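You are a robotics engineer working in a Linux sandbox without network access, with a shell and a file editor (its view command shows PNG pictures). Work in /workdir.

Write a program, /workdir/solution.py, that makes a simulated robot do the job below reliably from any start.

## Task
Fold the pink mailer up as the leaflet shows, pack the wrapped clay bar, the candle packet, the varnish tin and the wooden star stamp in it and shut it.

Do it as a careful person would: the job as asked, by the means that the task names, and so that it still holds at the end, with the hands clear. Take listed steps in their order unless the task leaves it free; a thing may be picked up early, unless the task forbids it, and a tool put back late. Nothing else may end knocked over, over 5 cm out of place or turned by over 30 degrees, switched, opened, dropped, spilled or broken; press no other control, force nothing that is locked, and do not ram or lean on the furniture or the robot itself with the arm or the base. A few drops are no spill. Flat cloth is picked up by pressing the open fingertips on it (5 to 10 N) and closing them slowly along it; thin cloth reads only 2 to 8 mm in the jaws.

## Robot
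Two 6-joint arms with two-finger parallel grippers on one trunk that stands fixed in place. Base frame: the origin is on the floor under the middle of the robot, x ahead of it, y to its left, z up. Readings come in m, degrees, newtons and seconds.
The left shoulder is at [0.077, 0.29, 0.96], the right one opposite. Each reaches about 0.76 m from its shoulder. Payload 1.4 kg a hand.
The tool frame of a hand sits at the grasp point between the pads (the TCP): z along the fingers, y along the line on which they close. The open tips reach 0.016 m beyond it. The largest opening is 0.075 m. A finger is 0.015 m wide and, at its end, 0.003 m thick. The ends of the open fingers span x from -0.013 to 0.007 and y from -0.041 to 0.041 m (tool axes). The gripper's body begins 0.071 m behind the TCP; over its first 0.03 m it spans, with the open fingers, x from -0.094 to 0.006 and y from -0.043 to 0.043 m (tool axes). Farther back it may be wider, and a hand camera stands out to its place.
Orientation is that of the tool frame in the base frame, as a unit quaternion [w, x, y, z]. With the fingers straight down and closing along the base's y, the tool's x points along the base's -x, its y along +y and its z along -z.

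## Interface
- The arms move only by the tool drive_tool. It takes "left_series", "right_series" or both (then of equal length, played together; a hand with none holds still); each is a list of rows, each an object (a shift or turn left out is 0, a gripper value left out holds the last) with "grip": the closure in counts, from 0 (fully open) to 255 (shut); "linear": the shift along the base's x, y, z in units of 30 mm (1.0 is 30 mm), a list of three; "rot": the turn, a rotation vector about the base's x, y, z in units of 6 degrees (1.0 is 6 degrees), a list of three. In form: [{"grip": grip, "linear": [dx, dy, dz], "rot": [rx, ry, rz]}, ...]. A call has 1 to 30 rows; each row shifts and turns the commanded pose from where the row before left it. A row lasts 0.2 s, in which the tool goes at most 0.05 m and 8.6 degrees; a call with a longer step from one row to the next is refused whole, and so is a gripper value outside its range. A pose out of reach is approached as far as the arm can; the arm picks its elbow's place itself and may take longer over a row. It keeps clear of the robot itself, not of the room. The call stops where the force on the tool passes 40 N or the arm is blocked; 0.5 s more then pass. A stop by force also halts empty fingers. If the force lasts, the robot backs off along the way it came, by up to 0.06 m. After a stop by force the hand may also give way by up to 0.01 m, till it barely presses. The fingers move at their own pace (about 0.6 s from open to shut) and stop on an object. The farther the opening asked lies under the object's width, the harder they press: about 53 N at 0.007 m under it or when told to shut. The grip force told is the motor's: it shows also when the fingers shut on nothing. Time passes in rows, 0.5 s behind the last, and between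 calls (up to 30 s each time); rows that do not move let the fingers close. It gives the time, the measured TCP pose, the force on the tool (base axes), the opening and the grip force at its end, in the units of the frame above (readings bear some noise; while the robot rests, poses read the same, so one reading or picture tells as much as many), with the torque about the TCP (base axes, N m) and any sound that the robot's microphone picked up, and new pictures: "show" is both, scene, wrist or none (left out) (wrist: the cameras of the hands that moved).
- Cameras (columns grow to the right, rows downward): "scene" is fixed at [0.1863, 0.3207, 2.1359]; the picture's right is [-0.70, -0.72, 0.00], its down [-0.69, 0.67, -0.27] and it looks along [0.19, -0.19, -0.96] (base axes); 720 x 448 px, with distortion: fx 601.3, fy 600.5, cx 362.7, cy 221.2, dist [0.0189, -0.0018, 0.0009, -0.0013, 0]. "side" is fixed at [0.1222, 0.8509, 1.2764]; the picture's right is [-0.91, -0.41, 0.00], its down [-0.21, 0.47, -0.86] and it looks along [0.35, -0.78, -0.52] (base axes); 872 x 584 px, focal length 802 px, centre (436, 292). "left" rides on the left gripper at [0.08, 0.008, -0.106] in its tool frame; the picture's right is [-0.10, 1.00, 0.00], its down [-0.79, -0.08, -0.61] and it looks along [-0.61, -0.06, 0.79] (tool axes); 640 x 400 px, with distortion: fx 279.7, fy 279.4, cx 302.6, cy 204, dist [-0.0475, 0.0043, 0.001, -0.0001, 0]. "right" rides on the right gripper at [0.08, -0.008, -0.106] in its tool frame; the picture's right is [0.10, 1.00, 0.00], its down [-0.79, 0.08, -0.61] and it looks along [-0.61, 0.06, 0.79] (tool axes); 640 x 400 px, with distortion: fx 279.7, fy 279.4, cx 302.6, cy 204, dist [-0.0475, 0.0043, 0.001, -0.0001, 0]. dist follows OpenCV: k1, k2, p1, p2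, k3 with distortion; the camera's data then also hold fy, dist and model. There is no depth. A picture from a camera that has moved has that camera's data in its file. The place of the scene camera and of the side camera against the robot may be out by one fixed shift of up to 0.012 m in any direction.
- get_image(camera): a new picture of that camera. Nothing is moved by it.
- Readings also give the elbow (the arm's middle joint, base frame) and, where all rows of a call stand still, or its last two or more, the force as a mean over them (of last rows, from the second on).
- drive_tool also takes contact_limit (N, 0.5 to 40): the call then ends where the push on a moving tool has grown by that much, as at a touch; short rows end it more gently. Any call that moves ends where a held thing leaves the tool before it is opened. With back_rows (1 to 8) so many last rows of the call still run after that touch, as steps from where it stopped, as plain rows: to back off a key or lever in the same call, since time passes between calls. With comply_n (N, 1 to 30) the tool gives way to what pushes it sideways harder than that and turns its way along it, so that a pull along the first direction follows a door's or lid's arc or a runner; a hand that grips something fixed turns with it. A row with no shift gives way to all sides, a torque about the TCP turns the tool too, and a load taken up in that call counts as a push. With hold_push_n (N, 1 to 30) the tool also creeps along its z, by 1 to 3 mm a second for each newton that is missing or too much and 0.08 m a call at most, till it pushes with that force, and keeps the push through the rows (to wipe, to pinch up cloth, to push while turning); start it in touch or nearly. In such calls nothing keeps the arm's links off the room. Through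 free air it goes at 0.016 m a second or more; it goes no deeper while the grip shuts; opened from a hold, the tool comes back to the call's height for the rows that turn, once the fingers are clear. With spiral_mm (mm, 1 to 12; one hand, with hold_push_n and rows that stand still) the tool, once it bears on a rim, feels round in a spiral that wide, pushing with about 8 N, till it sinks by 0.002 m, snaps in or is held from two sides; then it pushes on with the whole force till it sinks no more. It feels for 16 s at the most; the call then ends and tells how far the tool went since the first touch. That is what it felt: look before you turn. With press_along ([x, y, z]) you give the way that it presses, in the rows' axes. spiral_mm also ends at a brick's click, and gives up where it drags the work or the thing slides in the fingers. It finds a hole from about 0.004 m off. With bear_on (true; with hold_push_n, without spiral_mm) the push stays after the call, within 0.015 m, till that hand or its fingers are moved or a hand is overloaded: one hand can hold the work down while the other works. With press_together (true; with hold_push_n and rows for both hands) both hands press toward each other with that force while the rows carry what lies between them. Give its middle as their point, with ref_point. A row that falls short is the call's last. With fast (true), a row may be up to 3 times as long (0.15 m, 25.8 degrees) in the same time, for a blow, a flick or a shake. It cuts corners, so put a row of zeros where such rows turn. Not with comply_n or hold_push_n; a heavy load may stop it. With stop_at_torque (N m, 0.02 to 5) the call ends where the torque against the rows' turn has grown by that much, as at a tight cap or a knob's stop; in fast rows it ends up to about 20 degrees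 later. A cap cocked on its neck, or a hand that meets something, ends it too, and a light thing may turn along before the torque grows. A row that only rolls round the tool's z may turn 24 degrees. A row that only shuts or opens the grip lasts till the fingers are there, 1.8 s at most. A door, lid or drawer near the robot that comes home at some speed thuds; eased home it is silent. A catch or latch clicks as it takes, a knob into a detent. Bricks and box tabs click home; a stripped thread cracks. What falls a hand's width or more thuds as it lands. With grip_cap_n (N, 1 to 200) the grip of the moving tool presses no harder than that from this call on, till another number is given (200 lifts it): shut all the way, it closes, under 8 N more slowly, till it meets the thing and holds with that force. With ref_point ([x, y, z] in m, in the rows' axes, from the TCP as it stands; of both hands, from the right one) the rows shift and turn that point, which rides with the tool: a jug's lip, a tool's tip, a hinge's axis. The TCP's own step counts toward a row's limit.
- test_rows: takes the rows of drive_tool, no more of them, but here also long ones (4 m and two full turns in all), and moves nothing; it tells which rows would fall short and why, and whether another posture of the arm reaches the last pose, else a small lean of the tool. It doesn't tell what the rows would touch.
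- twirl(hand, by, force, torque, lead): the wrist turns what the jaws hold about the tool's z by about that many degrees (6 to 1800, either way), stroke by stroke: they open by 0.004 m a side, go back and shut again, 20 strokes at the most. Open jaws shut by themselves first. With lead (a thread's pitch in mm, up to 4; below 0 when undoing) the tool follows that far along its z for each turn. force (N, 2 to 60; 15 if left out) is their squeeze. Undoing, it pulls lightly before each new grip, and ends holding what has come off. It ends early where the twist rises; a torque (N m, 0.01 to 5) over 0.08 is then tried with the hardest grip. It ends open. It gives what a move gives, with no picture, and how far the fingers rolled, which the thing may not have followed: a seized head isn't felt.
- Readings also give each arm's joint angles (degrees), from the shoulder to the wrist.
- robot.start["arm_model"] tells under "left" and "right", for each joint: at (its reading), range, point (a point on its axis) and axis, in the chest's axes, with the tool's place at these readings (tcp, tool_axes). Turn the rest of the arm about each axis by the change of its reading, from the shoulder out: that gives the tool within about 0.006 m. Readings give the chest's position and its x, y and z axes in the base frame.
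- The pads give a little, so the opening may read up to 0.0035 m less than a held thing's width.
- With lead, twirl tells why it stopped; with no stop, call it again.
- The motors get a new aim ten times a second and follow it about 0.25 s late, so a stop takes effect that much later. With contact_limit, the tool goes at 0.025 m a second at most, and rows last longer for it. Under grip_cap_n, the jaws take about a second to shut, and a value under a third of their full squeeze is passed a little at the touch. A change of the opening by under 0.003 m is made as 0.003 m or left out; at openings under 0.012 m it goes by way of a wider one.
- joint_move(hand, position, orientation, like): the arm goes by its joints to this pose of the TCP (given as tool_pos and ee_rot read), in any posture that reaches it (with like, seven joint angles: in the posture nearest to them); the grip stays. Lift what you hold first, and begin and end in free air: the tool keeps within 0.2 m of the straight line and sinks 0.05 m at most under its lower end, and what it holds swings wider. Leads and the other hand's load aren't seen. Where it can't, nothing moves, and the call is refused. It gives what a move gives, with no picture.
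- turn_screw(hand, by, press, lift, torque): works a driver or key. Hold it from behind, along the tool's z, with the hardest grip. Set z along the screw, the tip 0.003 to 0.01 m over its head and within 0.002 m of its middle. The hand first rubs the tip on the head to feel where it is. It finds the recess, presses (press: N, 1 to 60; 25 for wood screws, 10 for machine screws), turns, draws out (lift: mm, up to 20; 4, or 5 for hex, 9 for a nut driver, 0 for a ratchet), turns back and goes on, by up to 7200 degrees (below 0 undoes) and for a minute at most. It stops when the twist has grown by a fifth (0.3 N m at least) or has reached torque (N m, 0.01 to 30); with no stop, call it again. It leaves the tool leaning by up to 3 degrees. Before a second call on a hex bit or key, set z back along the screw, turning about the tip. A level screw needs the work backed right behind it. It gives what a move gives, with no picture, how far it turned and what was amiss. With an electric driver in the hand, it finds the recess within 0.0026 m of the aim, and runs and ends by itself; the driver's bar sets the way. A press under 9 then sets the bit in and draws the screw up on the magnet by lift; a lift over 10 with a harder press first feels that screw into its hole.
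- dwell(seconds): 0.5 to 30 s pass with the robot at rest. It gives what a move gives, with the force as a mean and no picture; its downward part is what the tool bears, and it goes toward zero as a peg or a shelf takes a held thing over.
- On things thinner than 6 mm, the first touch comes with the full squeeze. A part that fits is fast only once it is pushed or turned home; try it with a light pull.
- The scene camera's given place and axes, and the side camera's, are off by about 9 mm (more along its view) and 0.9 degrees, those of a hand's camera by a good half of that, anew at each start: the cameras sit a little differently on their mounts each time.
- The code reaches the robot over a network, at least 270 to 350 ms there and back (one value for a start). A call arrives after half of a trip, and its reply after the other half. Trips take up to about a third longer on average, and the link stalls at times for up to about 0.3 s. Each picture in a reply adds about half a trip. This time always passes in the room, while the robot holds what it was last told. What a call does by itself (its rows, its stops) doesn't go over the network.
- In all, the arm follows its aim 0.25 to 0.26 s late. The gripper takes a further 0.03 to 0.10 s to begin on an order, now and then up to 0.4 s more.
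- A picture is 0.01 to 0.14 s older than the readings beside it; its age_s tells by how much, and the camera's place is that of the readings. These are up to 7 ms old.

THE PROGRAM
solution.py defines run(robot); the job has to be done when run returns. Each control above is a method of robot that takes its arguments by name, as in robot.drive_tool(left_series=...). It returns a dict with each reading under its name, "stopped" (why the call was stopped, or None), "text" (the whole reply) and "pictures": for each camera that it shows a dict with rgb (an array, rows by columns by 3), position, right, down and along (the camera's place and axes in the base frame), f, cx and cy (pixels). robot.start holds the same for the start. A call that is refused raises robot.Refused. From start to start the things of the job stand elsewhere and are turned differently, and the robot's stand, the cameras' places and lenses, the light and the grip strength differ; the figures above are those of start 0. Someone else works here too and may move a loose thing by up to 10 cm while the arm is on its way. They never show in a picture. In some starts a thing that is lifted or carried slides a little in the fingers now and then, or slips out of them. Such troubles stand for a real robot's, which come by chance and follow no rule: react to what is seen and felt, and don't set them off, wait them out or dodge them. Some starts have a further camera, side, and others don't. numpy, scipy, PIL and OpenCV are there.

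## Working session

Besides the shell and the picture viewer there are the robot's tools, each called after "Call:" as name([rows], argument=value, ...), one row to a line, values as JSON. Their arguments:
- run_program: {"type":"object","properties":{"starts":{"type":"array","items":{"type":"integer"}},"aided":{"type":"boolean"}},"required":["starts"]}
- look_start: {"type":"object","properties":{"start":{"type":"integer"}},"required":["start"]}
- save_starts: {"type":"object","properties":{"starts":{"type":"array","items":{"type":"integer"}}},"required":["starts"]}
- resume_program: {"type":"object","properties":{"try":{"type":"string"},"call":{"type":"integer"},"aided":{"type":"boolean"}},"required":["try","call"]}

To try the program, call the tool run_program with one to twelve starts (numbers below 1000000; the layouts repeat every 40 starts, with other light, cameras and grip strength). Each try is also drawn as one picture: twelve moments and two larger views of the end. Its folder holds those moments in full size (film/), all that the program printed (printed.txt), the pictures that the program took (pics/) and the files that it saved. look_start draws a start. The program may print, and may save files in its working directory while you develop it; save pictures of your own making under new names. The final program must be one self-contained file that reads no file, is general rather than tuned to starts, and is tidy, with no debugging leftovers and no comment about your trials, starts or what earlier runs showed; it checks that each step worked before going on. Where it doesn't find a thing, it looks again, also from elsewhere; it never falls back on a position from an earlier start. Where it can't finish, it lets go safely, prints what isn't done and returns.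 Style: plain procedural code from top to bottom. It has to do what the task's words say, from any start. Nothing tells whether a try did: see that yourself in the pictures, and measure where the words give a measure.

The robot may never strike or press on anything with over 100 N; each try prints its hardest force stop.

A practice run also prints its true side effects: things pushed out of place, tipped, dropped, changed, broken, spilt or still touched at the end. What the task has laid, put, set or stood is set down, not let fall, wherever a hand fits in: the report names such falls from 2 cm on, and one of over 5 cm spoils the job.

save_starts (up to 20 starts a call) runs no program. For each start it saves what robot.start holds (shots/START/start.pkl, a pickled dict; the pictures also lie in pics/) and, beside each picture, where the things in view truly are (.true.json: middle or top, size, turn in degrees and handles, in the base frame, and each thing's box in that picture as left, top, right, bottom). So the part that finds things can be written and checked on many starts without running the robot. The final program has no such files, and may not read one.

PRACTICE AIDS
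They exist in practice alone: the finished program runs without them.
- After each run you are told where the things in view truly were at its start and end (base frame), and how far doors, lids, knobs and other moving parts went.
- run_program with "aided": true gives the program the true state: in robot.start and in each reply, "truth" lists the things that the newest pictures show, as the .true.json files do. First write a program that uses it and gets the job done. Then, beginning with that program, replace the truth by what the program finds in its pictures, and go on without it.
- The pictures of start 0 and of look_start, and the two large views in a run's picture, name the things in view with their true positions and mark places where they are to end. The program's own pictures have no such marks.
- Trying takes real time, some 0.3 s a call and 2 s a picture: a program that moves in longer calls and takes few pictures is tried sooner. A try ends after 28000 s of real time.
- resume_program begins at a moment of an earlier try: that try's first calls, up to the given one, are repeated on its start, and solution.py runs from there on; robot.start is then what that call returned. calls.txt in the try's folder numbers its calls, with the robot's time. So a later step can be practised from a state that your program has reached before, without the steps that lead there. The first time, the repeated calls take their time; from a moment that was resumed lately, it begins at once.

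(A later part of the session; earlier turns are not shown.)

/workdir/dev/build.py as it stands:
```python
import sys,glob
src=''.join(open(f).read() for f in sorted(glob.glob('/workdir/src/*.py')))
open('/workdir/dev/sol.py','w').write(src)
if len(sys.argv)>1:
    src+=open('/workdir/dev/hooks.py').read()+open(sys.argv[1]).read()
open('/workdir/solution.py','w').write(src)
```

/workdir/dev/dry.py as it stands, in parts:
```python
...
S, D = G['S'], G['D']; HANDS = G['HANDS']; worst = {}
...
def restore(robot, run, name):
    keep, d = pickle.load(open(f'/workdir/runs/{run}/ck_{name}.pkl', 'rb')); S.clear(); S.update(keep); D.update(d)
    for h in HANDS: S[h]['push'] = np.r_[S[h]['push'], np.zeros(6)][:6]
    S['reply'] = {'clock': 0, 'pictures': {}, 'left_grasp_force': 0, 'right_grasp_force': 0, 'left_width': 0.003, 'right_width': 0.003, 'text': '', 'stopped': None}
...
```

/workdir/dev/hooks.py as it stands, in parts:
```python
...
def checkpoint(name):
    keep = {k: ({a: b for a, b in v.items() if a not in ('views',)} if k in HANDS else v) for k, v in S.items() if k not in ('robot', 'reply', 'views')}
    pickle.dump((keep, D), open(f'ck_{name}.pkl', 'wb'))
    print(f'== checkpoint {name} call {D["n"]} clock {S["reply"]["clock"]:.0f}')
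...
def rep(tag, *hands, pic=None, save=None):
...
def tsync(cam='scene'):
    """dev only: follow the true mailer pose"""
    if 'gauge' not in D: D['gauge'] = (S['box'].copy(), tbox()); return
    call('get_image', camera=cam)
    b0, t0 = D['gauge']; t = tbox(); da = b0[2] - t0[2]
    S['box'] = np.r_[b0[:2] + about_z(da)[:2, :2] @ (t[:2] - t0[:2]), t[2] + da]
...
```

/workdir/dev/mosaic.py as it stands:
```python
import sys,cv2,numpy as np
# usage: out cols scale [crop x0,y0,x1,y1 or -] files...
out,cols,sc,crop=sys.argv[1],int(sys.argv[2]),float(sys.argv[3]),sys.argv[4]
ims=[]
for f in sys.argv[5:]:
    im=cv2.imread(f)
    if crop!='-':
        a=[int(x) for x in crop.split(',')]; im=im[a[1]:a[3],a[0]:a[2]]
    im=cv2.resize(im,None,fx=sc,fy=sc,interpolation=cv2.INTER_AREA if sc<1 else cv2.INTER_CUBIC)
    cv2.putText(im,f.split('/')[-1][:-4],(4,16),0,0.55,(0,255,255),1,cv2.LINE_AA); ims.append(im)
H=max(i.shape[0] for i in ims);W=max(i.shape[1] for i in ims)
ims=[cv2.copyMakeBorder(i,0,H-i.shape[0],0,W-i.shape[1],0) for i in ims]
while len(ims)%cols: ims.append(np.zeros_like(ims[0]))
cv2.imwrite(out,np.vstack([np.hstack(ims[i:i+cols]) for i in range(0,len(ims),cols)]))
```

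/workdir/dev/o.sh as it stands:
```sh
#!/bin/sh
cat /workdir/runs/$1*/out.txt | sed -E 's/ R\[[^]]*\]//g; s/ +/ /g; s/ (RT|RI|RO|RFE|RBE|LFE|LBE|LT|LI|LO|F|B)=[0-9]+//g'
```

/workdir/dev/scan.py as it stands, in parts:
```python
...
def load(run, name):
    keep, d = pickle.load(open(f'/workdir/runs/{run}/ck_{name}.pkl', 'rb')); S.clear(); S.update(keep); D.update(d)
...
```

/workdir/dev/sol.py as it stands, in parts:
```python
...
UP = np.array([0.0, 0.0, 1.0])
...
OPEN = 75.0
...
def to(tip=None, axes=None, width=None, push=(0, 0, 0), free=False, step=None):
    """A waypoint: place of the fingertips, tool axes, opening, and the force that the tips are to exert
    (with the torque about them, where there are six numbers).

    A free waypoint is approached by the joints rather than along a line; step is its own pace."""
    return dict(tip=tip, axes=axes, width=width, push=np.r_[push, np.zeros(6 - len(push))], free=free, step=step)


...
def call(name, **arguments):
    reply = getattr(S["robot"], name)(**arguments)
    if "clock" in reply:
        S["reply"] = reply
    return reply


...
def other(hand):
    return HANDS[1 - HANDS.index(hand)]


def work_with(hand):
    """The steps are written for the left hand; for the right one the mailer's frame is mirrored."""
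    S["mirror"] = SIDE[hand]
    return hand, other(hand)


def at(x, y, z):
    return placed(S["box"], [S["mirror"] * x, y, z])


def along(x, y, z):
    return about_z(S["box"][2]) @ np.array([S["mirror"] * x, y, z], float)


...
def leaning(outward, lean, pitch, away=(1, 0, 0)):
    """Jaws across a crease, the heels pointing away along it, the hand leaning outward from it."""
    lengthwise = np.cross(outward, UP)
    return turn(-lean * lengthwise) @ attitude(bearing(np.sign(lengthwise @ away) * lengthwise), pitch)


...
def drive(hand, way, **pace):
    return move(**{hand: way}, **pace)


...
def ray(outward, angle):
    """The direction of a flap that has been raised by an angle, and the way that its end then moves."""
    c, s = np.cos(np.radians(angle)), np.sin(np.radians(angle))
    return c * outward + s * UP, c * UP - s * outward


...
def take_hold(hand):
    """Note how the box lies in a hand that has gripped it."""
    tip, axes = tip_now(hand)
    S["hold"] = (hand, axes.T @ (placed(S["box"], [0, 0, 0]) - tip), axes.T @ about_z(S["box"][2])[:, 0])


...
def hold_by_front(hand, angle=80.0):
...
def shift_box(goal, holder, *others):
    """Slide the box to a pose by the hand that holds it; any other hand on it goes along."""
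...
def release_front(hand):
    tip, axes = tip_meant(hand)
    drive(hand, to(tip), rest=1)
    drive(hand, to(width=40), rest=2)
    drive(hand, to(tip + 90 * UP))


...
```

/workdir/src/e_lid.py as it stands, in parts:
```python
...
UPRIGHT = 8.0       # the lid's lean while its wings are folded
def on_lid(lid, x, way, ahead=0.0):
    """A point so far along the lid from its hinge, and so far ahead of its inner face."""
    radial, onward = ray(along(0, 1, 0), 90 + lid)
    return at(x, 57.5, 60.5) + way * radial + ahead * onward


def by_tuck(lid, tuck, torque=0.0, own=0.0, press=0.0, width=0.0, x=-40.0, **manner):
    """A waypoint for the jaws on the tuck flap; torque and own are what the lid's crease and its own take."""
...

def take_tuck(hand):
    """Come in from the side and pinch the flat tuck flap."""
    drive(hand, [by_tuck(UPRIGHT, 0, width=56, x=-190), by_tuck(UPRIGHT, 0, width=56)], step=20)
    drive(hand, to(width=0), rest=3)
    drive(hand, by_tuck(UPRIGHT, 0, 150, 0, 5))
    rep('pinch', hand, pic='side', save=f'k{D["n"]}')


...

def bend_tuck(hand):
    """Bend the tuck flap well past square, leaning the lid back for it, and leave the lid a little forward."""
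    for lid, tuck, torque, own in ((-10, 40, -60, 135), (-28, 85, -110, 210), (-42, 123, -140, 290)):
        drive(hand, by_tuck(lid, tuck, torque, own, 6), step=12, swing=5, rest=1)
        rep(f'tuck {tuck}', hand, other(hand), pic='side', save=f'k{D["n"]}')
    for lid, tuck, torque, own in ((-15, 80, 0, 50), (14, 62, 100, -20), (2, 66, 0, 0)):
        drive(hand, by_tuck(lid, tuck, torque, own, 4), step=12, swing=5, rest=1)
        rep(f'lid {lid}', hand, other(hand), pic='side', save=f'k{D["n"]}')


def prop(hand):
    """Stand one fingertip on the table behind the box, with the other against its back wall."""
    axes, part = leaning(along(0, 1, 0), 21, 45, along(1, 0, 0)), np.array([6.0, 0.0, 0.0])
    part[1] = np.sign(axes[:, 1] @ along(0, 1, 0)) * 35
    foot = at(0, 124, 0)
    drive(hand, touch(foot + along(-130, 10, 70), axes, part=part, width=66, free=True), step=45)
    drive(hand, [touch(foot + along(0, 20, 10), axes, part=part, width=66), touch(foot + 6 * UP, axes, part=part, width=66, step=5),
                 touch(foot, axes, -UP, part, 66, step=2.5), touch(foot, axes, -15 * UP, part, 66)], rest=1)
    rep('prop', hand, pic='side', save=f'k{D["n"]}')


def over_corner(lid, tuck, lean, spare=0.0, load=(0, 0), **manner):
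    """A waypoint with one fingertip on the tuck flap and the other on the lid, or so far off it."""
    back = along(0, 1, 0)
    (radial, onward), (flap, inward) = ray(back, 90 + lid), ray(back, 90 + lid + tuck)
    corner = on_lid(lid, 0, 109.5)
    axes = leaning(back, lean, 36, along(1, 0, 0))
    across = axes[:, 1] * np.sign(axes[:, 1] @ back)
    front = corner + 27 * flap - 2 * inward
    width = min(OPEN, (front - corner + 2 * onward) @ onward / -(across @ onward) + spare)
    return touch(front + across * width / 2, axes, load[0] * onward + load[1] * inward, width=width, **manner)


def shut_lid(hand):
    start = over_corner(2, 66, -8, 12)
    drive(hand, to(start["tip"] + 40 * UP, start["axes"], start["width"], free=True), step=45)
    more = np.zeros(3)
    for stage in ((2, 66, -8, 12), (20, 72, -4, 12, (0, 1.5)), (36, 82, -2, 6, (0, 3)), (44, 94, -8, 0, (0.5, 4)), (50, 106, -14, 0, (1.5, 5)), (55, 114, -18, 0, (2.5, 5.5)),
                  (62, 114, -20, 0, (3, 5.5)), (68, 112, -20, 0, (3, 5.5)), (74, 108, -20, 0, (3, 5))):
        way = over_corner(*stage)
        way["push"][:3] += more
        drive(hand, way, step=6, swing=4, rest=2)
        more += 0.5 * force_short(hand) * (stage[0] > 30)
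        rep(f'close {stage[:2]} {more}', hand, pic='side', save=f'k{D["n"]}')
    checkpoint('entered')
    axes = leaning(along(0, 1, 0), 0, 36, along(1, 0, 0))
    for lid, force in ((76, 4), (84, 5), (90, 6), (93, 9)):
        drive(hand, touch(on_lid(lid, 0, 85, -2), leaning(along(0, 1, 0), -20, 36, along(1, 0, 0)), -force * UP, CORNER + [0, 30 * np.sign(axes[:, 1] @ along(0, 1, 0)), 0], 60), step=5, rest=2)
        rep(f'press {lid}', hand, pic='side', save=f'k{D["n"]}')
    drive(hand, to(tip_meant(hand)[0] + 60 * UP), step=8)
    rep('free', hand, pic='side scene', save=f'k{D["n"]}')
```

```bash
cd /workdir; dev/o.sh 070; r=runs/070_start13; python3 dev/mosaic.py tmp/m.png 4 0.9 230,120,650,460 $(ls $r/k*_side.png | tail -13 | head -12)
```

```text
 grip: before [0. 0. 0.] after [0.6 0. 0.2]
[372] astride |l [-65.5 95.9 107.7] e[-1.5 0.7 0.6] F[ 1 0 -1] w75 | M[430. 5. -84.] z2 t0 LID=-39 TK=1
[374] pinch |l [-66.1 68.2 120.4] e[-2.1 0.4 0.9] F[ 2 1 -3] w2 | M[430. 4. -84.] z2 t0 LW=1 LID=-12 TK=1
 ! 375 drive_tool the right forearm leant on something, up to 5 N
[376] erect |l [-67.1 49. 120. ] e[-3.1 -0.1 0.1] F[ 1 0 -6] w2 | M[430. 4. -84.] z1 t0 LW=1 LID=8 TK=-1
[387] wing |r [ 51.5 36.7 119. ] e[-6.5 -2.5 0.5] F[-3 1 -1] w36 |l [-65.4 49.3 119.8] e[-1.4 0.2 -0. ] F[ 1 0 -6] w2 | M[432. 2. -84.] z2 t0 RW=142 LW=1 LID=7 TK=-1
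[389] crimp |r [ 54.6 44.7 118.1] e[-3.4 -1.3 -1.4] F[1 0 0] w7 |l [-64.9 48.4 120. ] e[-0.8 -0.7 0.1] F[ 1 0 -6] w2 | M[430. 2. -85.] z2 t0 RW=172 LW=2 LID=7 TK=-1
[398] wing |l [-53.7 36. 122.7] e[ 4.3 -3.2 4.3] F[ 4 2 -3] w36 |r [ 55.8 44.9 115.7] e[-2.2 -1.1 -3.7] F[ 1 1 -6] w7 | M[431. 2. -85.] z2 t0 RW=172 LW=133 LID=7 TK=-1
[400] crimp |l [-55.6 44.8 122.9] e[ 2.4 -1.3 3.5] F[-1 0 0] w5 |r [ 55.7 44.3 115.5] e[-2.3 -1.7 -3.9] F[ 1 1 -6] w7 | M[430. 1. -84.] z1 t0 RW=172 LW=172 LID=8 TK=-1
[407] pinch |r [ 39.8 38.4 183.8] e[-0.2 -1. -5. ] F[ 0 0 -6] w2 | M[432. 1. -83.] z1 t0 LW=172 TK=-1 LID=8 RW=104
 box wings [429.7 -3.5 -85.4] err [-2.2 6.3 -0.7]
== checkpoint wings call 410 clock 760
 grip: before [0. 0. 1.] after [0.8 0.1 1.2]
[420] tuck 40 |r [ 36.2 57.4 183.1] e[-3.8 -9.1 -2.6] F[ 2 3 -3] w2 |l [-52.3 -56.6 21.7] e[-3.9 -3. -3.5] F[ 0 0 -11] w2 | M[419. 12. -72.] z1 t0 TK=31 RW=103 LID=-4 LW=103
[422] tuck 85 |r [ 35. 92.2 163.6] e[-5. 0.1 -4.4] F[ 3 -2 -5] w2 |l [-52.2 -56.5 21.8] e[-3.8 -2.9 -3.4] F[ 0 0 -11] w2 | M[419. 12. -72.] z1 t0 TK=86 RW=103 LID=-28 LW=103
[424] tuck 123 |r [ 19.4 102. 166.5] e[-20.6 -9. 21.5] F[ 1 4 -8] w2 |l [-55. -35.5 23.8] e[-6.6 18.1 -1.5] F[ 0 -2 -11] w2 | M[446. 30. -66.] z3 t1 TK=96 RW=104 LID=-4
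[426] lid -15 |r [ 25.5 59.4 177.8] e[-14.5 -8.3 3.1] F[ 1 2 -6] w2 |l [-55.9 -40. 21.6] e[-7.5 13.6 -3.6] F[ 1 -2 -12] w2 | M[441. 27. -68.] z2 t0 TK=61 RW=104 LID=5 LW=103
[428] lid 14 |r [ 30.2 3.4 158.7] e[ -9.8 -8.1 -12.8] F[ 1 2 -4] w2 |l [-54.4 -42.4 21.8] e[-6. 11.2 -3.5] F[-1 -2 -9] w2 | M[438. 23. -69.] z2 t0 TK=41 RW=103 LID=33 LW=103
[430] lid 2 |r [ 29.6 29.5 173.6] e[-10.4 -5.5 -3.7] F[ 4 -2 -3] w2 |l [-54.4 -42.4 21.8] e[-6. 11.2 -3.5] F[-1 -2 -9] w2 | M[438. 23. -69.] z2 t0 TK=49 RW=103 LID=18 LW=103
 box T1 [420.8 0.2 -73.5] err [-10.7 -10. -2.8]
== checkpoint T1 call 437 clock 800
[441] prop |l [-1. 93.5 11.9] e[-5.1 0.8 -4.6] F[ 1 0 -16] w65 | M[431. 21. -69.] z1 t0 LID=5 LW=103 RW=103
== checkpoint prop call 441 clock 810
[444] close (2, 66) [0. 0. 0.] |r [ -9.6 49.8 187.2] e[-4.8 2.1 -0.9] F[0 1 0] w37 | M[431. 21. -69.] z1 t0 TK=54 LID=10 LW=103 RW=103
[446] close (20, 72) [0. 0. 0.] |r [-10.1 14.2 167. ] e[-5.3 1.6 -2.4] F[ 0 0 -1] w40 | M[431. 21. -69.] z1 t0 TK=53 LID=29 LW=103 RW=103
[448] close (36, 82) [ 0.1 -0.4 0.2] |r [ -9.2 -11.9 141.4] e[-4.4 -0.2 -1. ] F[-1 2 -4] w40 | M[431. 21. -69.] z1 t0 TK=53 LID=46 LW=103 RW=103
[450] close (44, 94) [ 0.2 -0.4 0.4] |r [ -5.8 -24.3 124.4] e[-1. -3.3 -2.1] F[-1 4 -6] w36 | M[434. 21. -69.] z1 t0 TK=56 LID=56 LW=103 RW=103
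[452] close (50, 106) [ 0.6 -0.3 0.6] |r [ -5. -30.8 109.7] e[-0.2 -7.8 -4.9] F[-1 6 -6] w36 | M[434. 21. -69.] z1 t0 TK=60 LID=65 LW=103 RW=103
[454] close (55, 114) [ 1. -0.2 0.8] |r [ -4.5 -34.9 98.2] e[ 0.3 -10.8 -7.6] F[-1 8 -6] w34 | M[434. 21. -68.] z1 t0 TK=64 LID=71 LW=103 RW=103
[456] close (62, 114) [ 1.4 -0.1 1.1] |r [ -3.7 -35.5 87.9] e[ 1.1 -8.5 -6.8] F[-1 8 -5] w37 | M[434. 21. -68.] z2 t0 TK=64 LID=77 LW=103 RW=103
[458] close (68, 112) [1.2 0. 1.5] |r [ -0.7 -28.5 80. ] e[ 4.1 -0.7 -4.8] F[-2 8 -6] w42 | M[434. 21. -68.] z1 t0 LID=86 TK=50 RW=103 LW=103
[460] close (74, 108) [1.2 0.3 1. ] |r [ -3.5 -25.5 79.7] e[1.3 2. 4.6] F[-3 10 -8] w49 | M[434. 21. -68.] z1 t0 LID=87 TK=43 LW=103 RW=103
== checkpoint entered call 460 clock 836
[462] press 76 |r [ 0.5 -54.2 65.9] e[ 5.3 -0.3 -10.1] F[-1 -1 -3] w60 | M[432. 19. -68.] z1 t0 TK=46 LID=84 RW=103 LW=103
[464] press 84 |r [ 0.9 -57.7 58.5] e[ 5.7 -1.4 -5.9] F[ -3 3 -10] w60 | M[432. 19. -68.] z1 t0 TK=40 LID=86 RW=103 LW=103
[466] press 90 |r [ 0.2 -56. 56.8] e[5. 1. 1.3] F[ -4 4 -13] w60 | M[433. 20. -68.] z1 t0 TK=40 LID=87 RW=103 LW=103
[468] press 93 |r [ 0.2 -56.7 55.1] e[5.1 0.3 4. ] F[ -4 5 -16] w60 | M[434. 20. -68.] z1 t0 TK=40 LID=87 RW=103 LW=103
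[471] free |r [ 0.3 -54.4 107.6] e[ 5.1 2.7 -3.3] F[ 0 -2 3] w60 | M[430. 17. -69.] z1 t0 TK=51 LID=64 RW=103 LW=103
[473] end | M[430. 17. -69.] z1 t0 TK=51 LID=63 RW=103 LW=103
```

View /workdir/tmp/m.png

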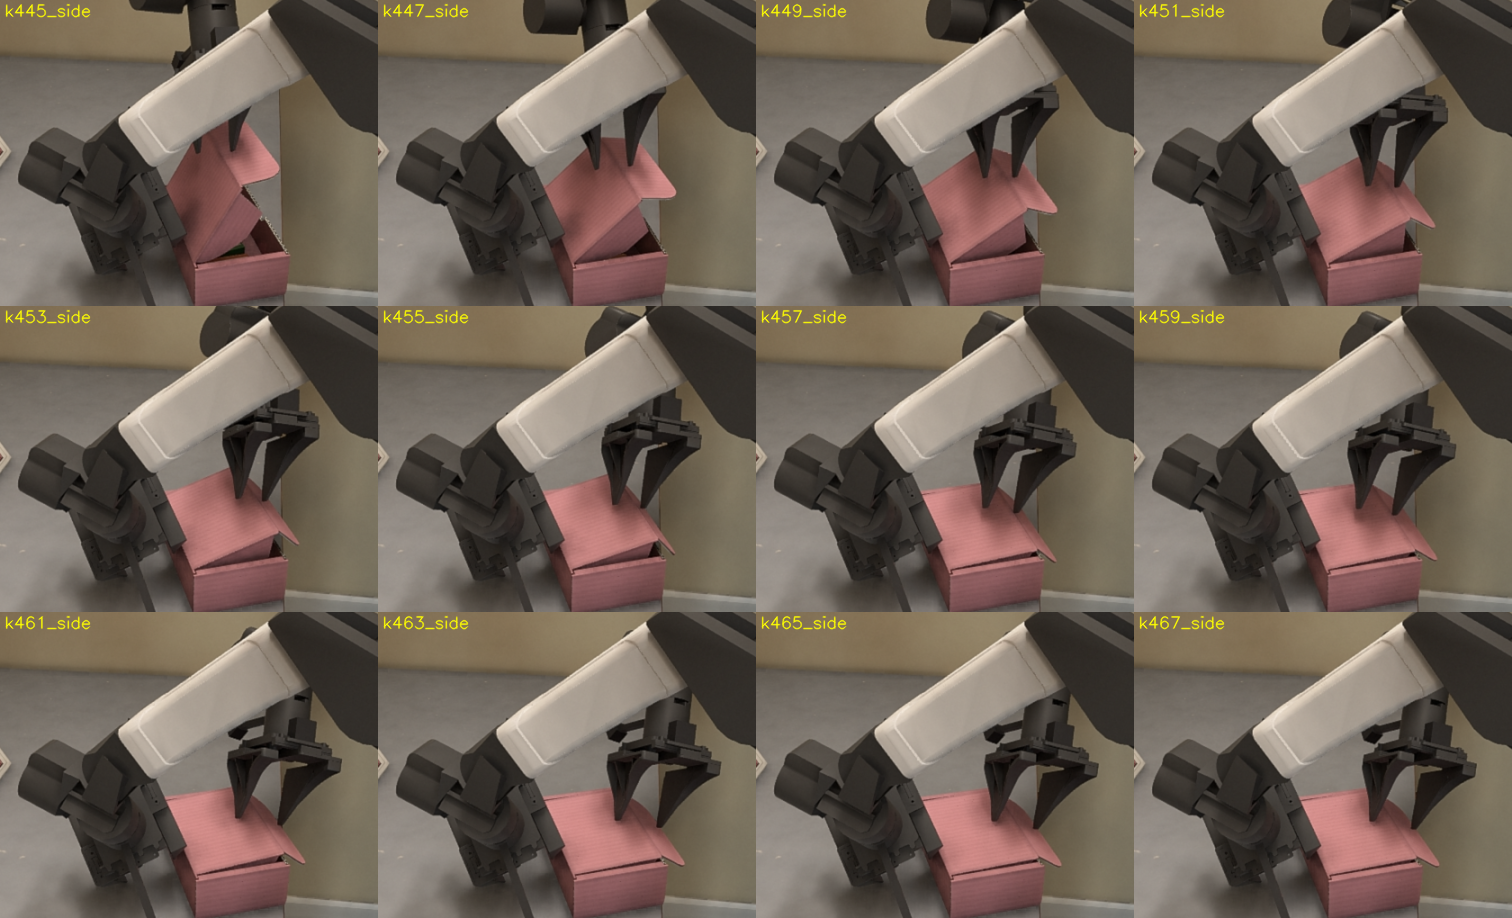

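```bash
cd /workdir; export OMP_NUM_THREADS=1 OPENBLAS_NUM_THREADS=1
python3 - <<'E'
s=open('src/e_lid.py').read()
a=s.index('def take_tuck'); b=s.index('def prop')
s=s[:a]+'''def bend_tuck(hand):
    """Pinch the tuck flap on the lid that leans back, bend it well past square and raise the lid with it."""
    axes = by_tuck(-39, 52)["axes"]
    drive(hand, to(on_lid(-39, -190, 150), axes, OPEN, free=True), step=45)
    drive(hand, [to(on_lid(-39, -110, 135)), to(on_lid(-39, -40, 130))], step=15)
    drive(hand, by_tuck(-41, 54, -100, 150), rest=3)
    rep('pinch', hand, other(hand), pic='side', save=f'k{D["n"]}')
    drive(hand, [by_tuck(-40, 90, -110, 210, 6), by_tuck(-42, 123, -140, 290, 6)], step=12, swing=5, rest=1)
    rep('tuck', hand, other(hand), pic='side', save=f'k{D["n"]}')
    drive(hand, [by_tuck(-18, 82, 50, 50, 5), by_tuck(UPRIGHT, 68, 170, 0, 5)], step=12, swing=5, rest=1)
    rep('lid', hand, other(hand), pic='side', save=f'k{D["n"]}')


def leave_tuck(hand):
    drive(hand, by_tuck(UPRIGHT, 68), rest=1)
    drive(hand, to(width=30), rest=2)
    drive(hand, [by_tuck(UPRIGHT, 68, width=30, x=-110), to(on_lid(UPRIGHT, -190, 130), by_tuck(UPRIGHT, 20)["axes"])])


def by_wing(beyond, ahead, width=70.0, push=(0, 0), **manner):
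    """A waypoint for the leading finger's pad, so far beyond the wing's crease and so far ahead of the lid."""
    out, back = along(-1, 0, 0), along(0, 1, 0)
    return to(on_lid(UPRIGHT, -82 - beyond, 53, ahead - width / 2), leaning(back, -UPRIGHT, 64, -out), width,
              push[0] * out + push[1] * ray(back, 90 + UPRIGHT)[1], **manner)


def fold_wing(hand):
    """Push the left wing round with one finger and squeeze it against the lid, which the hand then holds."""
    drive(hand, by_wing(100, -20, 20, free=True), step=45)
    drive(hand, by_wing(33, -20, 20))
    for way in ([by_wing(33, 0, 30, (0, 1)), by_wing(32, 20, 50, (-1, 1.5))], [by_wing(22, 32, push=(-2, 1))], [by_wing(2, 35, push=(-3, 0))],
                [by_wing(-11, 32, 60, (-3, -1))], [by_wing(-19, 26, 34, (-2, 0))]):
        drive(hand, way, step=6, rest=1)
    rep('wing', hand, other(hand), pic='side', save=f'w{D["n"]}')
    drive(hand, by_wing(-19, 3, 0), rest=3)
    rep('crimp', hand, other(hand), pic='side', save=f'w{D["n"]}')
    drive(hand, to(push=np.r_[-6 * UP, 150 * np.cross(along(0, 1, 0), UP)]))


def leave_wing(hand):
    drive(hand, to())
    drive(hand, [by_wing(-19, 20, 36), by_wing(-6, 36, 56), by_wing(25, 36, 56), by_wing(100, 30, 56)], step=12)


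'''+s[b:]
s=s.replace("corner + 27 * flap","corner + 31 * flap")
s=s.replace("start = over_corner(2, 66, -8, 12)","start = over_corner(2, 70, -8, 12)").replace("((2, 66, -8, 12), (20, 72, -4, 12, (0, 1.5)), (36, 82, -2, 6, (0, 3)), (44, 94, -8, 0, (0.5, 4)), (50, 106, -14, 0, (1.5, 5))","((2, 70, -8, 12), (20, 80, -4, 12, (0, 1.5)), (34, 90, -2, 8, (0, 3)), (42, 102, -8, 2, (0.5, 4)), (48, 112, -14, 0, (1.5, 5))")
open('src/e_lid.py','w').write(s)
E
cat > dev/e3.py <<'E'
def chk(tag):
    a=S['box'].copy(); tsync(); print('   box',tag,a,'err',a-S['box'])
def run(robot):
    restore(robot,'066_start13','packed')
    work_with('right'); hold_by_front('left',89); shift_box(np.array([430.,0,-90]),'left')
    bend_tuck('right'); release_front('left')
    work_with('left'); fold_wing('left'); take_hold('left')
    work_with('right'); leave_tuck('right'); fold_wing('right'); leave_wing('right')
    work_with('left'); shift_box(np.array([425.,0,-73]),'left'); leave_wing('left'); chk('wings')
    checkpoint('wings')
    prop('left')
    checkpoint('prop')
    work_with('right'); shut_lid('right')
    call('dwell',seconds=5); rep('end',pic='side')
E
python3 dev/build.py dev/e3.py; python3 dev/dry.py
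```

```text
rows 345
  room right J4 (7.2, 'run:1242>leave_tuck:1087')
```

Call:
resume_program(try="066_start13", call=361, aided=true)

```text
start 13: the program ran to its end; ended at 835 s after 89 calls; force stops 0; side effects: none; picture: runs/071_start13/film.png
truly, at the start (base frame, m): pink mailer middle [0.466, -0.103, 0.741], turned -84.0 degrees; wrapped clay bar middle [0.591, 0.197, 0.749], turned 14.0 degrees; pink mailer inside top [0.47, -0.103, 0.743], turned -84.0 degrees; candle packet middle [0.428, 0.214, 0.749], turned 76.0 degrees; varnish tin middle [0.506, -0.365, 0.749], turned 58.0 degrees; wooden star stamp middle [0.551, -0.446, 0.749], turned -12.0 degrees; pink mailer right front ear middle [0.393, -0.226, 0.741], turned to -0.0 degrees (shut 90.0, open 0.0); pink mailer front wall middle [0.381, -0.112, 0.741], turned to 0.0 degrees (shut 90.0, open 0.0); pink mailer right outer wall middle [0.478, -0.225, 0.741], turned to -0.0 degrees (shut 90.0, open 0.0); pink mailer right wall top middle [0.482, -0.258, 0.741], turned to 0.0 degrees (shut 90.0, open 0.0); pink mailer right inner wall middle [0.485, -0.29, 0.741], turned to 0.0 degrees (shut 90.0, open 0.0); pink mailer left front ear middle [0.37, 0.003, 0.741], turned to -0.0 degrees (shut 90.0, open 0.0); pink mailer right back ear middle [0.562, -0.209, 0.741], turned to 0.0 degrees (shut 90.0, open 0.0); pink mailer left wall top middle [0.45, 0.052, 0.741], turned to 0.0 degrees (shut 90.0, open 0.0); pink mailer left outer wall middle [0.454, 0.019, 0.741], turned to -0.0 degrees (shut 90.0, open 0.0); pink mailer left inner wall middle [0.447, 0.084, 0.741], turned to 0.0 degrees (shut 90.0, open 0.0)
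truly, at the end (base frame, m): pink mailer middle [0.353, 0.025, 0.741], turned -78.0 degrees; wrapped clay bar middle [0.344, 0.076, 0.752], turned 12.0 degrees; pink mailer inside top [0.357, 0.026, 0.743], turned -78.0 degrees; candle packet middle [0.355, 0.032, 0.752], turned -160.0 degrees; varnish tin middle [0.395, -0.004, 0.752], turned 82.0 degrees; wooden star stamp middle [0.347, -0.021, 0.752], turned 13.0 degrees; pink mailer right lid wing middle [0.384, -0.048, 0.845], turned to 99.4 degrees (shut 90.0, open 0.0); pink mailer lid middle [0.388, 0.032, 0.852], turned to 19.7 degrees (shut 90.0, open 0.0); pink mailer tuck flap middle [0.343, 0.023, 0.903], turned to 69.1 degrees (shut 90.0, open 0.0); pink mailer right wall top middle [0.371, -0.063, 0.801], turned to 89.5 degrees (shut 90.0, open 0.0); pink mailer right inner wall middle [0.37, -0.059, 0.772], turned to 89.8 degrees (shut 90.0, open 0.0); pink mailer right outer wall middle [0.372, -0.066, 0.771], turned to 89.5 degrees (shut 90.0, open 0.0); pink mailer back wall middle [0.408, 0.037, 0.771], turned to 91.0 degrees (shut 90.0, open 0.0); pink mailer front wall middle [0.297, 0.014, 0.771], turned to 89.7 degrees (shut 90.0, open 0.0); pink mailer left lid wing middle [0.353, 0.104, 0.845], turned to 103.0 degrees (shut 90.0, open 0.0); pink mailer left wall top middle [0.334, 0.113, 0.801], turned to 88.1 degrees (shut 90.0, open 0.0)
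truly, parts that move: pink mailer right front ear turns from 90 (shut) to 0 (open) degrees: -0 at the start, -0 to 89.5 on the way, 89.5 at the end; pink mailer front wall turns from 90 (shut) to 0 (open) degrees: 0 at the start, 0 to 89.7 on the way, 89.7 at the end; pink mailer right outer wall turns from 90 (shut) to 0 (open) degrees: -0 at the start, -0 to 89.5 on the way, 89.5 at the end; pink mailer right wall top turns from 90 (shut) to 0 (open) degrees: 0 at the start, 0 to 90.2 on the way, 89.5 at the end; pink mailer right inner wall turns from 90 (shut) to 0 (open) degrees: 0 at the start, 0 to 89.8 on the way, 89.8 at the end; pink mailer left front ear turns from 90 (shut) to 0 (open) degrees: -0 at the start, -0 to -0 on the way, -0 at the end; pink mailer right back ear turns from 90 (shut) to 0 (open) degrees: 0 at the start, 0 to 89.5 on the way, 89.5 at the end; pink mailer left wall top turns from 90 (shut) to 0 (open) degrees: 0 at the start, 0 to 88.6 on the way, 88.1 at the end
```

```bash
cd /workdir; dev/o.sh 071 | cut -c1-200
```

```text
 grip: before [ 2. -0.1 1. ] after [-0.1 -0.2 0.6]
[373] pinch |r [ 40.3 129. 162.2] e[ 0.3 4.2 -0.4] F[-1 3 -3] w2 |l [-54.8 -58.7 22. ] e[-4.6 -1.4 -3.2] F[-1 -1 -9] w2 | M[429. 13. -88.] z1 t0 TK=57 LID=-43
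[375] tuck |r [ 39.4 112. 135.3] e[-0.6 1. -9.7] F[ 3 -5 -5] w2 |l [-54.7 -58.8 22.3] e[-4.6 -1.4 -3. ] F[-1 -1 -8] w2 | M[428. 13. -89.] z1 t0 TK=129 LID=-50
[377] lid |r [ 40.5 27.1 175.3] e[0.5 4.3 1.5] F[ 5 -7 -5] w2 |l [-54.7 -59.6 22.4] e[-4.6 -2.3 -2.9] F[-1 -1 -8] w2 | M[426. 12. -90.] z1 t0 TK=78 LID=-2
[388] wing |l [-61.8 38.5 114.1] e[ 1.2 -2.6 2.4] F[ 3 1 -2] w34 |r [ 39.7 23.6 175.4] e[-0.3 0.8 1.6] F[ 3 -4 -6] w2 | M[426. 12. -89.] z1 t0 LW=133 TK=77
[390] crimp |l [-65.5 46.9 114.3] e[-2.5 -0.2 1.8] F[ 1 0 -2] w5 |r [ 37.8 19. 174.1] e[-2.2 -3.8 0.4] F[ 0 0 -7] w2 | M[432. 15. -87.] z1 t0 LW=172 TK=70 LID=7
[402] wing |r [ 61.3 39.7 110.2] e[-1.7 -1.4 -1.5] F[-2 0 -1] w34 |l [-64.6 48.3 112.2] e[-1.6 1.3 -0.3] F[ 1 1 -7] w5 | M[435. 11. -86.] z1 t0 RW=125 LW=172 LID=8 TK=69
[404] crimp |r [ 64. 47.6 109.7] e[ 1. 0.5 -2.8] F[ 1 -1 1] w4 |l [-64.1 47.1 112.4] e[-1. 0.1 -0. ] F[ 1 1 -7] w5 | M[432. 12. -88.] z1 t0 LW=172 RW=172 LID=8 TK=69
 box wings [423.1 -4.5 -73.4] err [-3.1 -4.9 -2.7]
== checkpoint wings call 413 clock 766
[416] prop |l [-2.3 93.7 12.2] e[-6.4 0.9 -4.3] F[ 1 0 -16] w65 | M[425. 10. -69.] z1 t0 LID=-4 LW=104 RW=100
== checkpoint prop call 416 clock 773
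[419] close (2, 70) [0. 0. 0.] |r [ -9.5 44.6 184.1] e[-4.7 -0.7 -3.8] F[1 1 1] w42 | M[411. 45. -62.] z1 t0 TK=59 RW=99 LID=-9 LW=103
[421] close (20, 80) [0. 0. 0.] |r [ -9.4 24.1 174.7] e[-4.5 12.6 9.6] F[ 0 -1 0] w45 | M[411. 45. -62.] z1 t0 TK=63 RW=99 LID=4 LW=103
[423] close (34, 90) [-1.3 -0.4 -2.2] |r [-11.1 26.6 171.1] e[-6.3 34. 31.2] F[ 0 -1 -5] w45 | M[411. 45. -62.] z1 t0 TK=69 RW=99 LID=2 LW=103
[425] close (42, 102) [-2.7 -0.6 -5.1] |r [-11.4 27.2 166. ] e[-6.6 42.9 41.7] F[ -1 1 -12] w42 | M[411. 45. -62.] z1 t0 TK=77 RW=99 LW=103
[427] close (48, 112) [-4.1 -0.8 -8.2] |r [-12.3 29.1 161.9] e[-7.5 48. 48.6] F[ -2 1 -15] w39 | M[411. 45. -62.] z1 t0 TK=86 RW=99 LID=-2 LW=103
 ! 428 drive_tool stopped in row 4 (right hand): the arm was blocked (hand on something outside); the commanded pose is now the measured one
[429] close (55, 114) [-4.1 -0.8 -8.2] |r [-11.9 32.1 164.8] e[0. 0. 0.] F[ -4 3 -21] w38 | M[411. 45. -63.] z1 t0 TK=82 RW=99 LID=-3 LW=103
 ! 430 drive_tool stopped in row 18 (right hand): the arm was blocked (hand on something outside); the commanded pose is now the measured one
[431] close (62, 114) [-4.1 -0.8 -8.2] |r [-13.8 45.2 157.6] e[0. 0. 0.] F[ -3 1 -22] w42 | M[411. 45. -62.] z1 t0 TK=84 RW=99 LID=-12 LW=103
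 ! 432 drive_tool stopped in row 20 (right hand): the arm was blocked (hand on something outside); the commanded pose is now the measured one
[433] close (68, 112) [-4.1 -0.8 -8.2] |r [-16.3 49.9 152.1] e[0. 0. 0.] F[ -2 -3 -19] w47 | M[410. 45. -63.] z1 t0 TK=95 RW=99 LID=-18 LW=103
 ! 434 drive_tool stopped in row 21 (right hand): the arm was blocked; the commanded pose is now the measured one
[435] close (74, 108) [-4.1 -0.8 -8.2] |r [-8.6 10.2 88.6] e[0. 0. 0.] F[ 0 -5 -12] w55 | M[410. 47. -63.] z1 t0 RW=99 LID=29 TK=89 LW=103
== checkpoint entered call 435 clock 810
[437] press 76 |r [ -5.6 -34.8 86.1] e[-0.7 19.2 10.1] F[ 0 -2 -6] w60 | M[380. 37. -73.] z1 t0 RW=99 LID=32 TK=74 LW=103
[439] press 84 |r [ -6.4 -33.3 82. ] e[-1.6 23. 17.6] F[ -3 2 -13] w61 | M[380. 37. -73.] z2 t1 RW=99 LID=35 TK=74 LW=103
[441] press 90 |r [ -7. -24.9 77.9] e[-2.1 32.1 22.4] F[ -2 0 -12] w61 | M[382. 38. -73.] z12 t11 RW=99 LID=48 TK=74 LW=103
[443] press 93 |r [ -7. -20.7 74. ] e[-2.2 36.3 23. ] F[ -2 -1 -14] w61 | M[383. 39. -73.] z15 t14 RW=99 LID=54 TK=74 LW=103
 ! 444 drive_tool stopped in row 8 (right hand): the held thing left the tool; the commanded pose is now the measured one
[448] free |r [ -1.3 -56.6 110.8] e[ 3.5 0.5 -0.2] F[ 0 -2 2] w60 | M[353. 25. -78.] z1 t0 RW=99 LID=20 TK=69 LW=103
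[450] end | M[353. 25. -78.] z1 t0 RW=99 LID=20 TK=69 LW=103
```

```bash
cd /workdir; export OMP_NUM_THREADS=1 OPENBLAS_NUM_THREADS=1
cat > dev/e3.py <<'E'
def run(robot):
    restore(robot,'071_start13','prop'); tsync()
    work_with('right'); drive('right',to(at(-185,20,235),by_wing(0,0)['axes'])); shut_lid('right')
    call('dwell',seconds=5); rep('end',pic='side')
E
python3 dev/build.py dev/e3.py; python3 dev/dry.py
```

```text
unreachable [185.  20. 235.] (array([   0.4,   69.3,   10.7,  128.6,   30.8, -128.3]), -90.0) from [ -2.3  38.   94.3  46.6  25.9 -95. ]
FAIL GiveUp('a pose that the job needs is out of reach') ['run:1237', 'drive:711', 'move:241', '<genexpr>:241', 'leg_length:227', 'plan_leg:33', 'plan_leg:222']
rows None
```

Call:
resume_program(try="071_start13", call=416, aided=true)

```text
start 13: the program crashed; ended at 774 s after 1 calls; force stops 0; side effects: none; picture: runs/072_start13/film.png
truly, at the start (base frame, m): pink mailer middle [0.466, -0.103, 0.741], turned -84.0 degrees; wrapped clay bar middle [0.591, 0.197, 0.749], turned 14.0 degrees; pink mailer inside top [0.47, -0.103, 0.743], turned -84.0 degrees; candle packet middle [0.428, 0.214, 0.749], turned 76.0 degrees; varnish tin middle [0.506, -0.365, 0.749], turned 58.0 degrees; wooden star stamp middle [0.551, -0.446, 0.749], turned -12.0 degrees; pink mailer right front ear middle [0.393, -0.226, 0.741], turned to -0.0 degrees (shut 90.0, open 0.0); pink mailer front wall middle [0.381, -0.112, 0.741], turned to 0.0 degrees (shut 90.0, open 0.0); pink mailer right outer wall middle [0.478, -0.225, 0.741], turned to -0.0 degrees (shut 90.0, open 0.0); pink mailer right wall top middle [0.482, -0.258, 0.741], turned to 0.0 degrees (shut 90.0, open 0.0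); pink mailer right inner wall middle [0.485, -0.29, 0.741], turned to 0.0 degrees (shut 90.0, open 0.0); pink mailer left front ear middle [0.37, 0.003, 0.741], turned to -0.0 degrees (shut 90.0, open 0.0); pink mailer right back ear middle [0.562, -0.209, 0.741], turned to 0.0 degrees (shut 90.0, open 0.0); pink mailer left wall top middle [0.45, 0.052, 0.741], turned to 0.0 degrees (shut 90.0, open 0.0); pink mailer left outer wall middle [0.454, 0.019, 0.741], turned to -0.0 degrees (shut 90.0, open 0.0); pink mailer left inner wall middle [0.447, 0.084, 0.741], turned to 0.0 degrees (shut 90.0, open 0.0)
truly, at the end (base frame, m): pink mailer middle [0.425, 0.01, 0.741], turned -69.0 degrees; wrapped clay bar middle [0.406, 0.056, 0.752], turned 20.0 degrees; pink mailer inside top [0.429, 0.012, 0.743], turned -69.0 degrees; candle packet middle [0.423, 0.015, 0.752], turned -151.0 degrees; varnish tin middle [0.468, -0.024, 0.752], turned 88.0 degrees; wooden star stamp middle [0.424, -0.04, 0.752], turned 22.0 degrees; pink mailer back wall middle [0.477, 0.031, 0.771], turned to 90.9 degrees (shut 90.0, open 0.0); pink mailer lid middle [0.48, 0.032, 0.855], turned to -4.3 degrees (shut 90.0, open 0.0); pink mailer left inner wall middle [0.394, 0.091, 0.772], turned to 90.9 degrees (shut 90.0, open 0.0); pink mailer right wall top middle [0.458, -0.074, 0.801], turned to 89.8 degrees (shut 90.0, open 0.0); pink mailer left lid wing middle [0.433, 0.096, 0.857], turned to 103.5 degrees (shut 90.0, open 0.0); pink mailer left outer wall middle [0.391, 0.098, 0.771], turned to 89.5 degrees (shut 90.0, open 0.0); pink mailer left wall top middle [0.393, 0.095, 0.801], turned to 88.4 degrees (shut 90.0, open 0.0); pink mailer right lid wing middle [0.488, -0.049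, 0.857], turned to 99.8 degrees (shut 90.0, open 0.0); pink mailer right inner wall middle [0.456, -0.07, 0.772], turned to 89.5 degrees (shut 90.0, open 0.0); pink mailer right outer wall middle [0.459, -0.077, 0.771], turned to 89.5 degrees (shut 90.0, open 0.0)
truly, parts that move: pink mailer right front ear turns from 90 (shut) to 0 (open) degrees: -0 at the start, -0 to 89.5 on the way, 89.5 at the end; pink mailer front wall turns from 90 (shut) to 0 (open) degrees: 0 at the start, 0 to 89.5 on the way, 89.5 at the end; pink mailer right outer wall turns from 90 (shut) to 0 (open) degrees: -0 at the start, -0 to 89.5 on the way, 89.5 at the end; pink mailer right wall top turns from 90 (shut) to 0 (open) degrees: 0 at the start, 0 to 90.2 on the way, 89.8 at the end; pink mailer right inner wall turns from 90 (shut) to 0 (open) degrees: 0 at the start, 0 to 89.5 on the way, 89.5 at the end; pink mailer left front ear turns from 90 (shut) to 0 (open) degrees: -0 at the start, -0 to -0 on the way, -0 at the end; pink mailer right back ear turns from 90 (shut) to 0 (open) degrees: 0 at the start, 0 to 89.5 on the way, 89.5 at the end; pink mailer left wall top turns from 90 (shut) to 0 (open) degrees: 0 at the start, 0 to 88.6 on the way, 88.4 at the end
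Traceback (most recent call last):
  File "solution.py", line 1237, in run
    work_with('right'); drive('right',to(at(-185,20,235),by_wing(0,0)['axes'])); shut_lid('right')
                        ~~~~~^^^^^^^^^^^^^^^^^^^^^^^^^^^^^^^^^^^^^^^^^^^^^^^^^^
  File "solution.py", line 711, in drive
    return move(**{hand: way}, **pace)
  File "solution.py", line 241, in move
    count = max(leg_length(S[hand], plans[hand][-1], goals[hand], step, swing) for hand in ways)
  File "solution.py", line 241, in <genexpr>
    count = max(leg_length(S[hand], plans[hand][-1], goals[hand], step, swing) for hand in ways)
                ~~~~~~~~~~^^^^^^^^^^^^^^^^^^^^^^^^^^^^^^^^^^^^^^^^^^^^^^^^^^^^
  File "solution.py", line 227, in leg_length
    poses = [true_pose(arm, start[0])] + [true_pose(arm, row[0]) for row in plan_leg(arm, start, goal, 3)]
                                                                            ~~~~~~~~^^^^^^^^^^^^^^^^^^^^^
  File "solution.py", line 222, in plan_leg
    raise GiveUp("a pose that the job needs is out of reach")
<run_path>.GiveUp: a pose that the job needs is out of reach
```

```bash
cd /workdir; export OMP_NUM_THREADS=1 OPENBLAS_NUM_THREADS=1; ls shots/0 shots/0/pics; python3 - <<'E'
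import json,glob,numpy as np
names=set()
for s in range(40):
    T={}
    for f in glob.glob(f'shots/{s}/pics/*.true.json'):
        d=json.load(open(f)); d=d if isinstance(d,list) else d.get('things',d)
        for t in d: T[t['name']]=t
    names|=set(T)
    def p(n):
        t=T.get(n); return '   -   ' if not t else '%4d,%4d,%4d'%(t['centre'][0]*1000,t['centre'][1]*1000,t.get('yaw',0))
    print(s,'|'.join(p(n) for n in ('pink mailer','wrapped clay bar','candle packet','varnish tin','wooden star stamp','mailer leaflet')), 'side' if glob.glob(f'shots/{s}/pics/*side.png') else '')
    if s==0: print(T.get('mailer leaflet'))
print([n for n in names if not n.startswith('pink')])
E
```

```text
shots/0:
pics
start.pkl

shots/0/pics:
000_left.json
000_left.png
000_left.true.json
000_right.json
000_right.png
000_right.true.json
000_scene.json
000_scene.png
000_scene.true.json
000_side.json
000_side.png
000_side.true.json
0  428,  15, -51| 538, 466, -46| 451, 301, -18| 582,-219,  -3| 405,-340,-125|   -    side
None
1  382, -31,-111| 300, 255, -34| 470, 270,  -3| 443,-276, -22| 429,-359,  30|   -    side
2  474,  39, -58| 413, 441, 101| 723, 311,  90| 378,-139,   5| 470,-213, -57|   -    side
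3  378, -62,-104| 477, 336,  65| 522, 149,-167| 474,-356,  78| 252,-297,  94|   -    side
4  410, -37,  63| 353, 265,  21| 610, 219,   9| 341,-347,-115| 435,-264,-101|   -    side
5  372,-114,-120| 301, 110, 110| 467, 191,  33| 392,-406,  35| 334,-505, -91|   -    side
6  388,-106,  23| 363, 335, -86| 545, 309,  72| 278,-306,  33| 548,-264,-162|   -    side
7  463, -25, -67| 423, 234,-115| 564, 243, -63| 596,-267,  80| 538,-339, 146|   -    side
8  372, -91, -84| 271, 173,  40| 559, 143, -90| 474,-372,   0| 400,-418, -36|   -    side
9  398, -99,  -6| 494, 312,  29| 519, 442,  27| 360,-276, -77| 628,-272,-130|   -    side
10  449, -16, 117| 470, 360,-136| 382, 271, 111| 434,-398,-111| 382,-253,  42|   -    side
11  493,-138,  87| 379, 175, 127| 479, 272,-157| 663,-320, -81| 607,-402,  90|   -    side
12  520,-119, 159| 536,  85, 160| 701,  26,-157| 576,-467,-168| 723,-440,-161|   -    side
13  466,-103, -84| 591, 197,  14| 428, 214,  76| 506,-365,  58| 551,-446, -12|   -    side
14  384, 127,-173| 264, 260, -75| 317, 373,  96| 326,-214,-162| 247,-155, -35|   -    side
15  390,-274,  24| 324, 112,  21| 575,  46,  67| 375,-479,-137| 279,-484, -40|   -    side
16  418,-123, -82| 364, 184,-120| 508, 237, -62| 553,-482,  60| 491,-378,-142|   -    side
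17  313, -55, -79| 426, 222, -68| 516, 188, -52| 483,-236,  69| 417,-368,-144|   -    side
18  329, -93,-121| 485, 214,  21| 334, 141, -89| 456,-411,  22| 340,-361, -55|   -    side
19  513, -39, 123| 367, 190,  53| 564, 179,   4| 264,-389, 164| 426,-320, 180|   -    side
20  416, -89, -99| 344, 260,-151| 558, 123,-131| 432,-368,-175| 506,-332, 168|   -    side
21  429,  80, 106| 248, 319, -41| 344, 371,-175| 252,-403, 136| 445,-278,-178|   -    side
22  428,  29, -97| 529, 364, -45| 503, 287,-161| 566,-176, 106| 494,-242, 118|   -    side
23  498, -72,   0| 332, 279,-163| 566, 349,-116| 495,-440,  81| 436,-322,-140|   -    side
24  294, -54, -72| 468, 155,   5| 313, 243, -18| 263,-362, -39| 411,-451, 145|   -    side
25  369, -62, -17| 212, 202, -49| 290, 377,-154| 378,-442,-126| 385,-265,  66|   -    side
26  386, -62,-104| 350, 214,-166| 539, 119,-176| 470,-339, 107| 568,-314, 101|   -    side
27  395,-176, -56| 448, 209, -82| 365, 207, 179| 542,-438,  87| 317,-490, -43|   -    side
28  454, -72,  24| 645, 224,-123| 487, 376,  13| 592,-219,  82| 470,-333, -48|   -    side
29  264,-199,-101| 417,  64,  51| 305, 114,  67| 458,-477,  43| 351,-401,  46|   -    side
30  462, -69, 147| 428, 216, -23| 339, 200,  89| 665,-344, 127| 427,-480,-126|   -    side
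31  474, -33,-122| 362, 157, -53| 522, 235,-115| 362,-322,  34| 658,-295,  22|   -    side
32  361,-179,  -6| 277, 112, 166| 369, 177,  19| 287,-373,  93| 392,-370,-113|   -    side
33  293, -80,-114| 501,  96, 178| 234, 137,  53| 434,-481, -30| 277,-452,  58|   -    side
34  398,-140, 112| 228,  63,  17| 425, 251,  96| 399,-430, 113| 258,-416, 106|   -    side
35  473, -73,  65| 616, 271,-137| 273, 324,  36| 298,-205,  93| 523,-277, -75|   -    side
36  445,   7,-113| 461, 266,  21| 573, 275, -92| 458,-342,-175| 537,-373,-170|   -    side
37  352,  40,-115| 574, 283, -67| 550, 152,-158| 555,-248,-145| 378,-251,  18|   -    side
38  467, -57, 180| 369, 179, -84| 451, 111,  16| 540,-389, 165| 454,-382, -24|   -    side
39  428,-127,-116| 478, 190,  25| 674, 135,  34| 369,-522,-155| 514,-424, -38|   -    side
['wooden star stamp', 'roller hand crank', 'roller side plate', 'cheek rest', 'wrapped clay bar', 'varnish tin', 'candle packet']
```

```bash
cd /workdir; export OMP_NUM_THREADS=1 OPENBLAS_NUM_THREADS=1; python3 dev/mosaic.py tmp/m.png 4 0.62 - $(for s in 0 2 12 14 15 21 24 29 33 35 39 25; do cp shots/$s/pics/000_scene.png tmp/s$s.png; echo tmp/s$s.png; done); grep -l leaflet shots/*/pics/*.true.json | head; python3 - <<'E'
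import pickle
k,D=pickle.load(open('runs/070_start13/ck_entered.pkl','rb')); print(D['T'].get('mailer leaflet'))
for n in ('wrapped clay bar','candle packet','varnish tin','wooden star stamp'): print(D['T'][n])
E
```

```text
None
{'name': 'wrapped clay bar', 'centre': [0.418, 0.067, 0.752], 'size': [0.062, 0.04, 0.018], 'yaw': 22.0, 'tilt': 0, 'foot_top_z': [0.743, 0.761]}
{'name': 'candle packet', 'centre': [0.433, 0.026, 0.752], 'size': [0.06, 0.03, 0.018], 'yaw': -150.0, 'tilt': 0, 'foot_top_z': [0.743, 0.761]}
{'name': 'varnish tin', 'centre': [0.478, -0.011, 0.752], 'size': [0.039, 0.039, 0.019], 'yaw': 90.0, 'tilt': 0, 'foot_top_z': [0.743, 0.762]}
{'name': 'wooden star stamp', 'centre': [0.438, -0.026, 0.752], 'size': [0.034, 0.034, 0.018], 'yaw': 26.0, 'tilt': 0, 'foot_top_z': [0.743, 0.761]}
```

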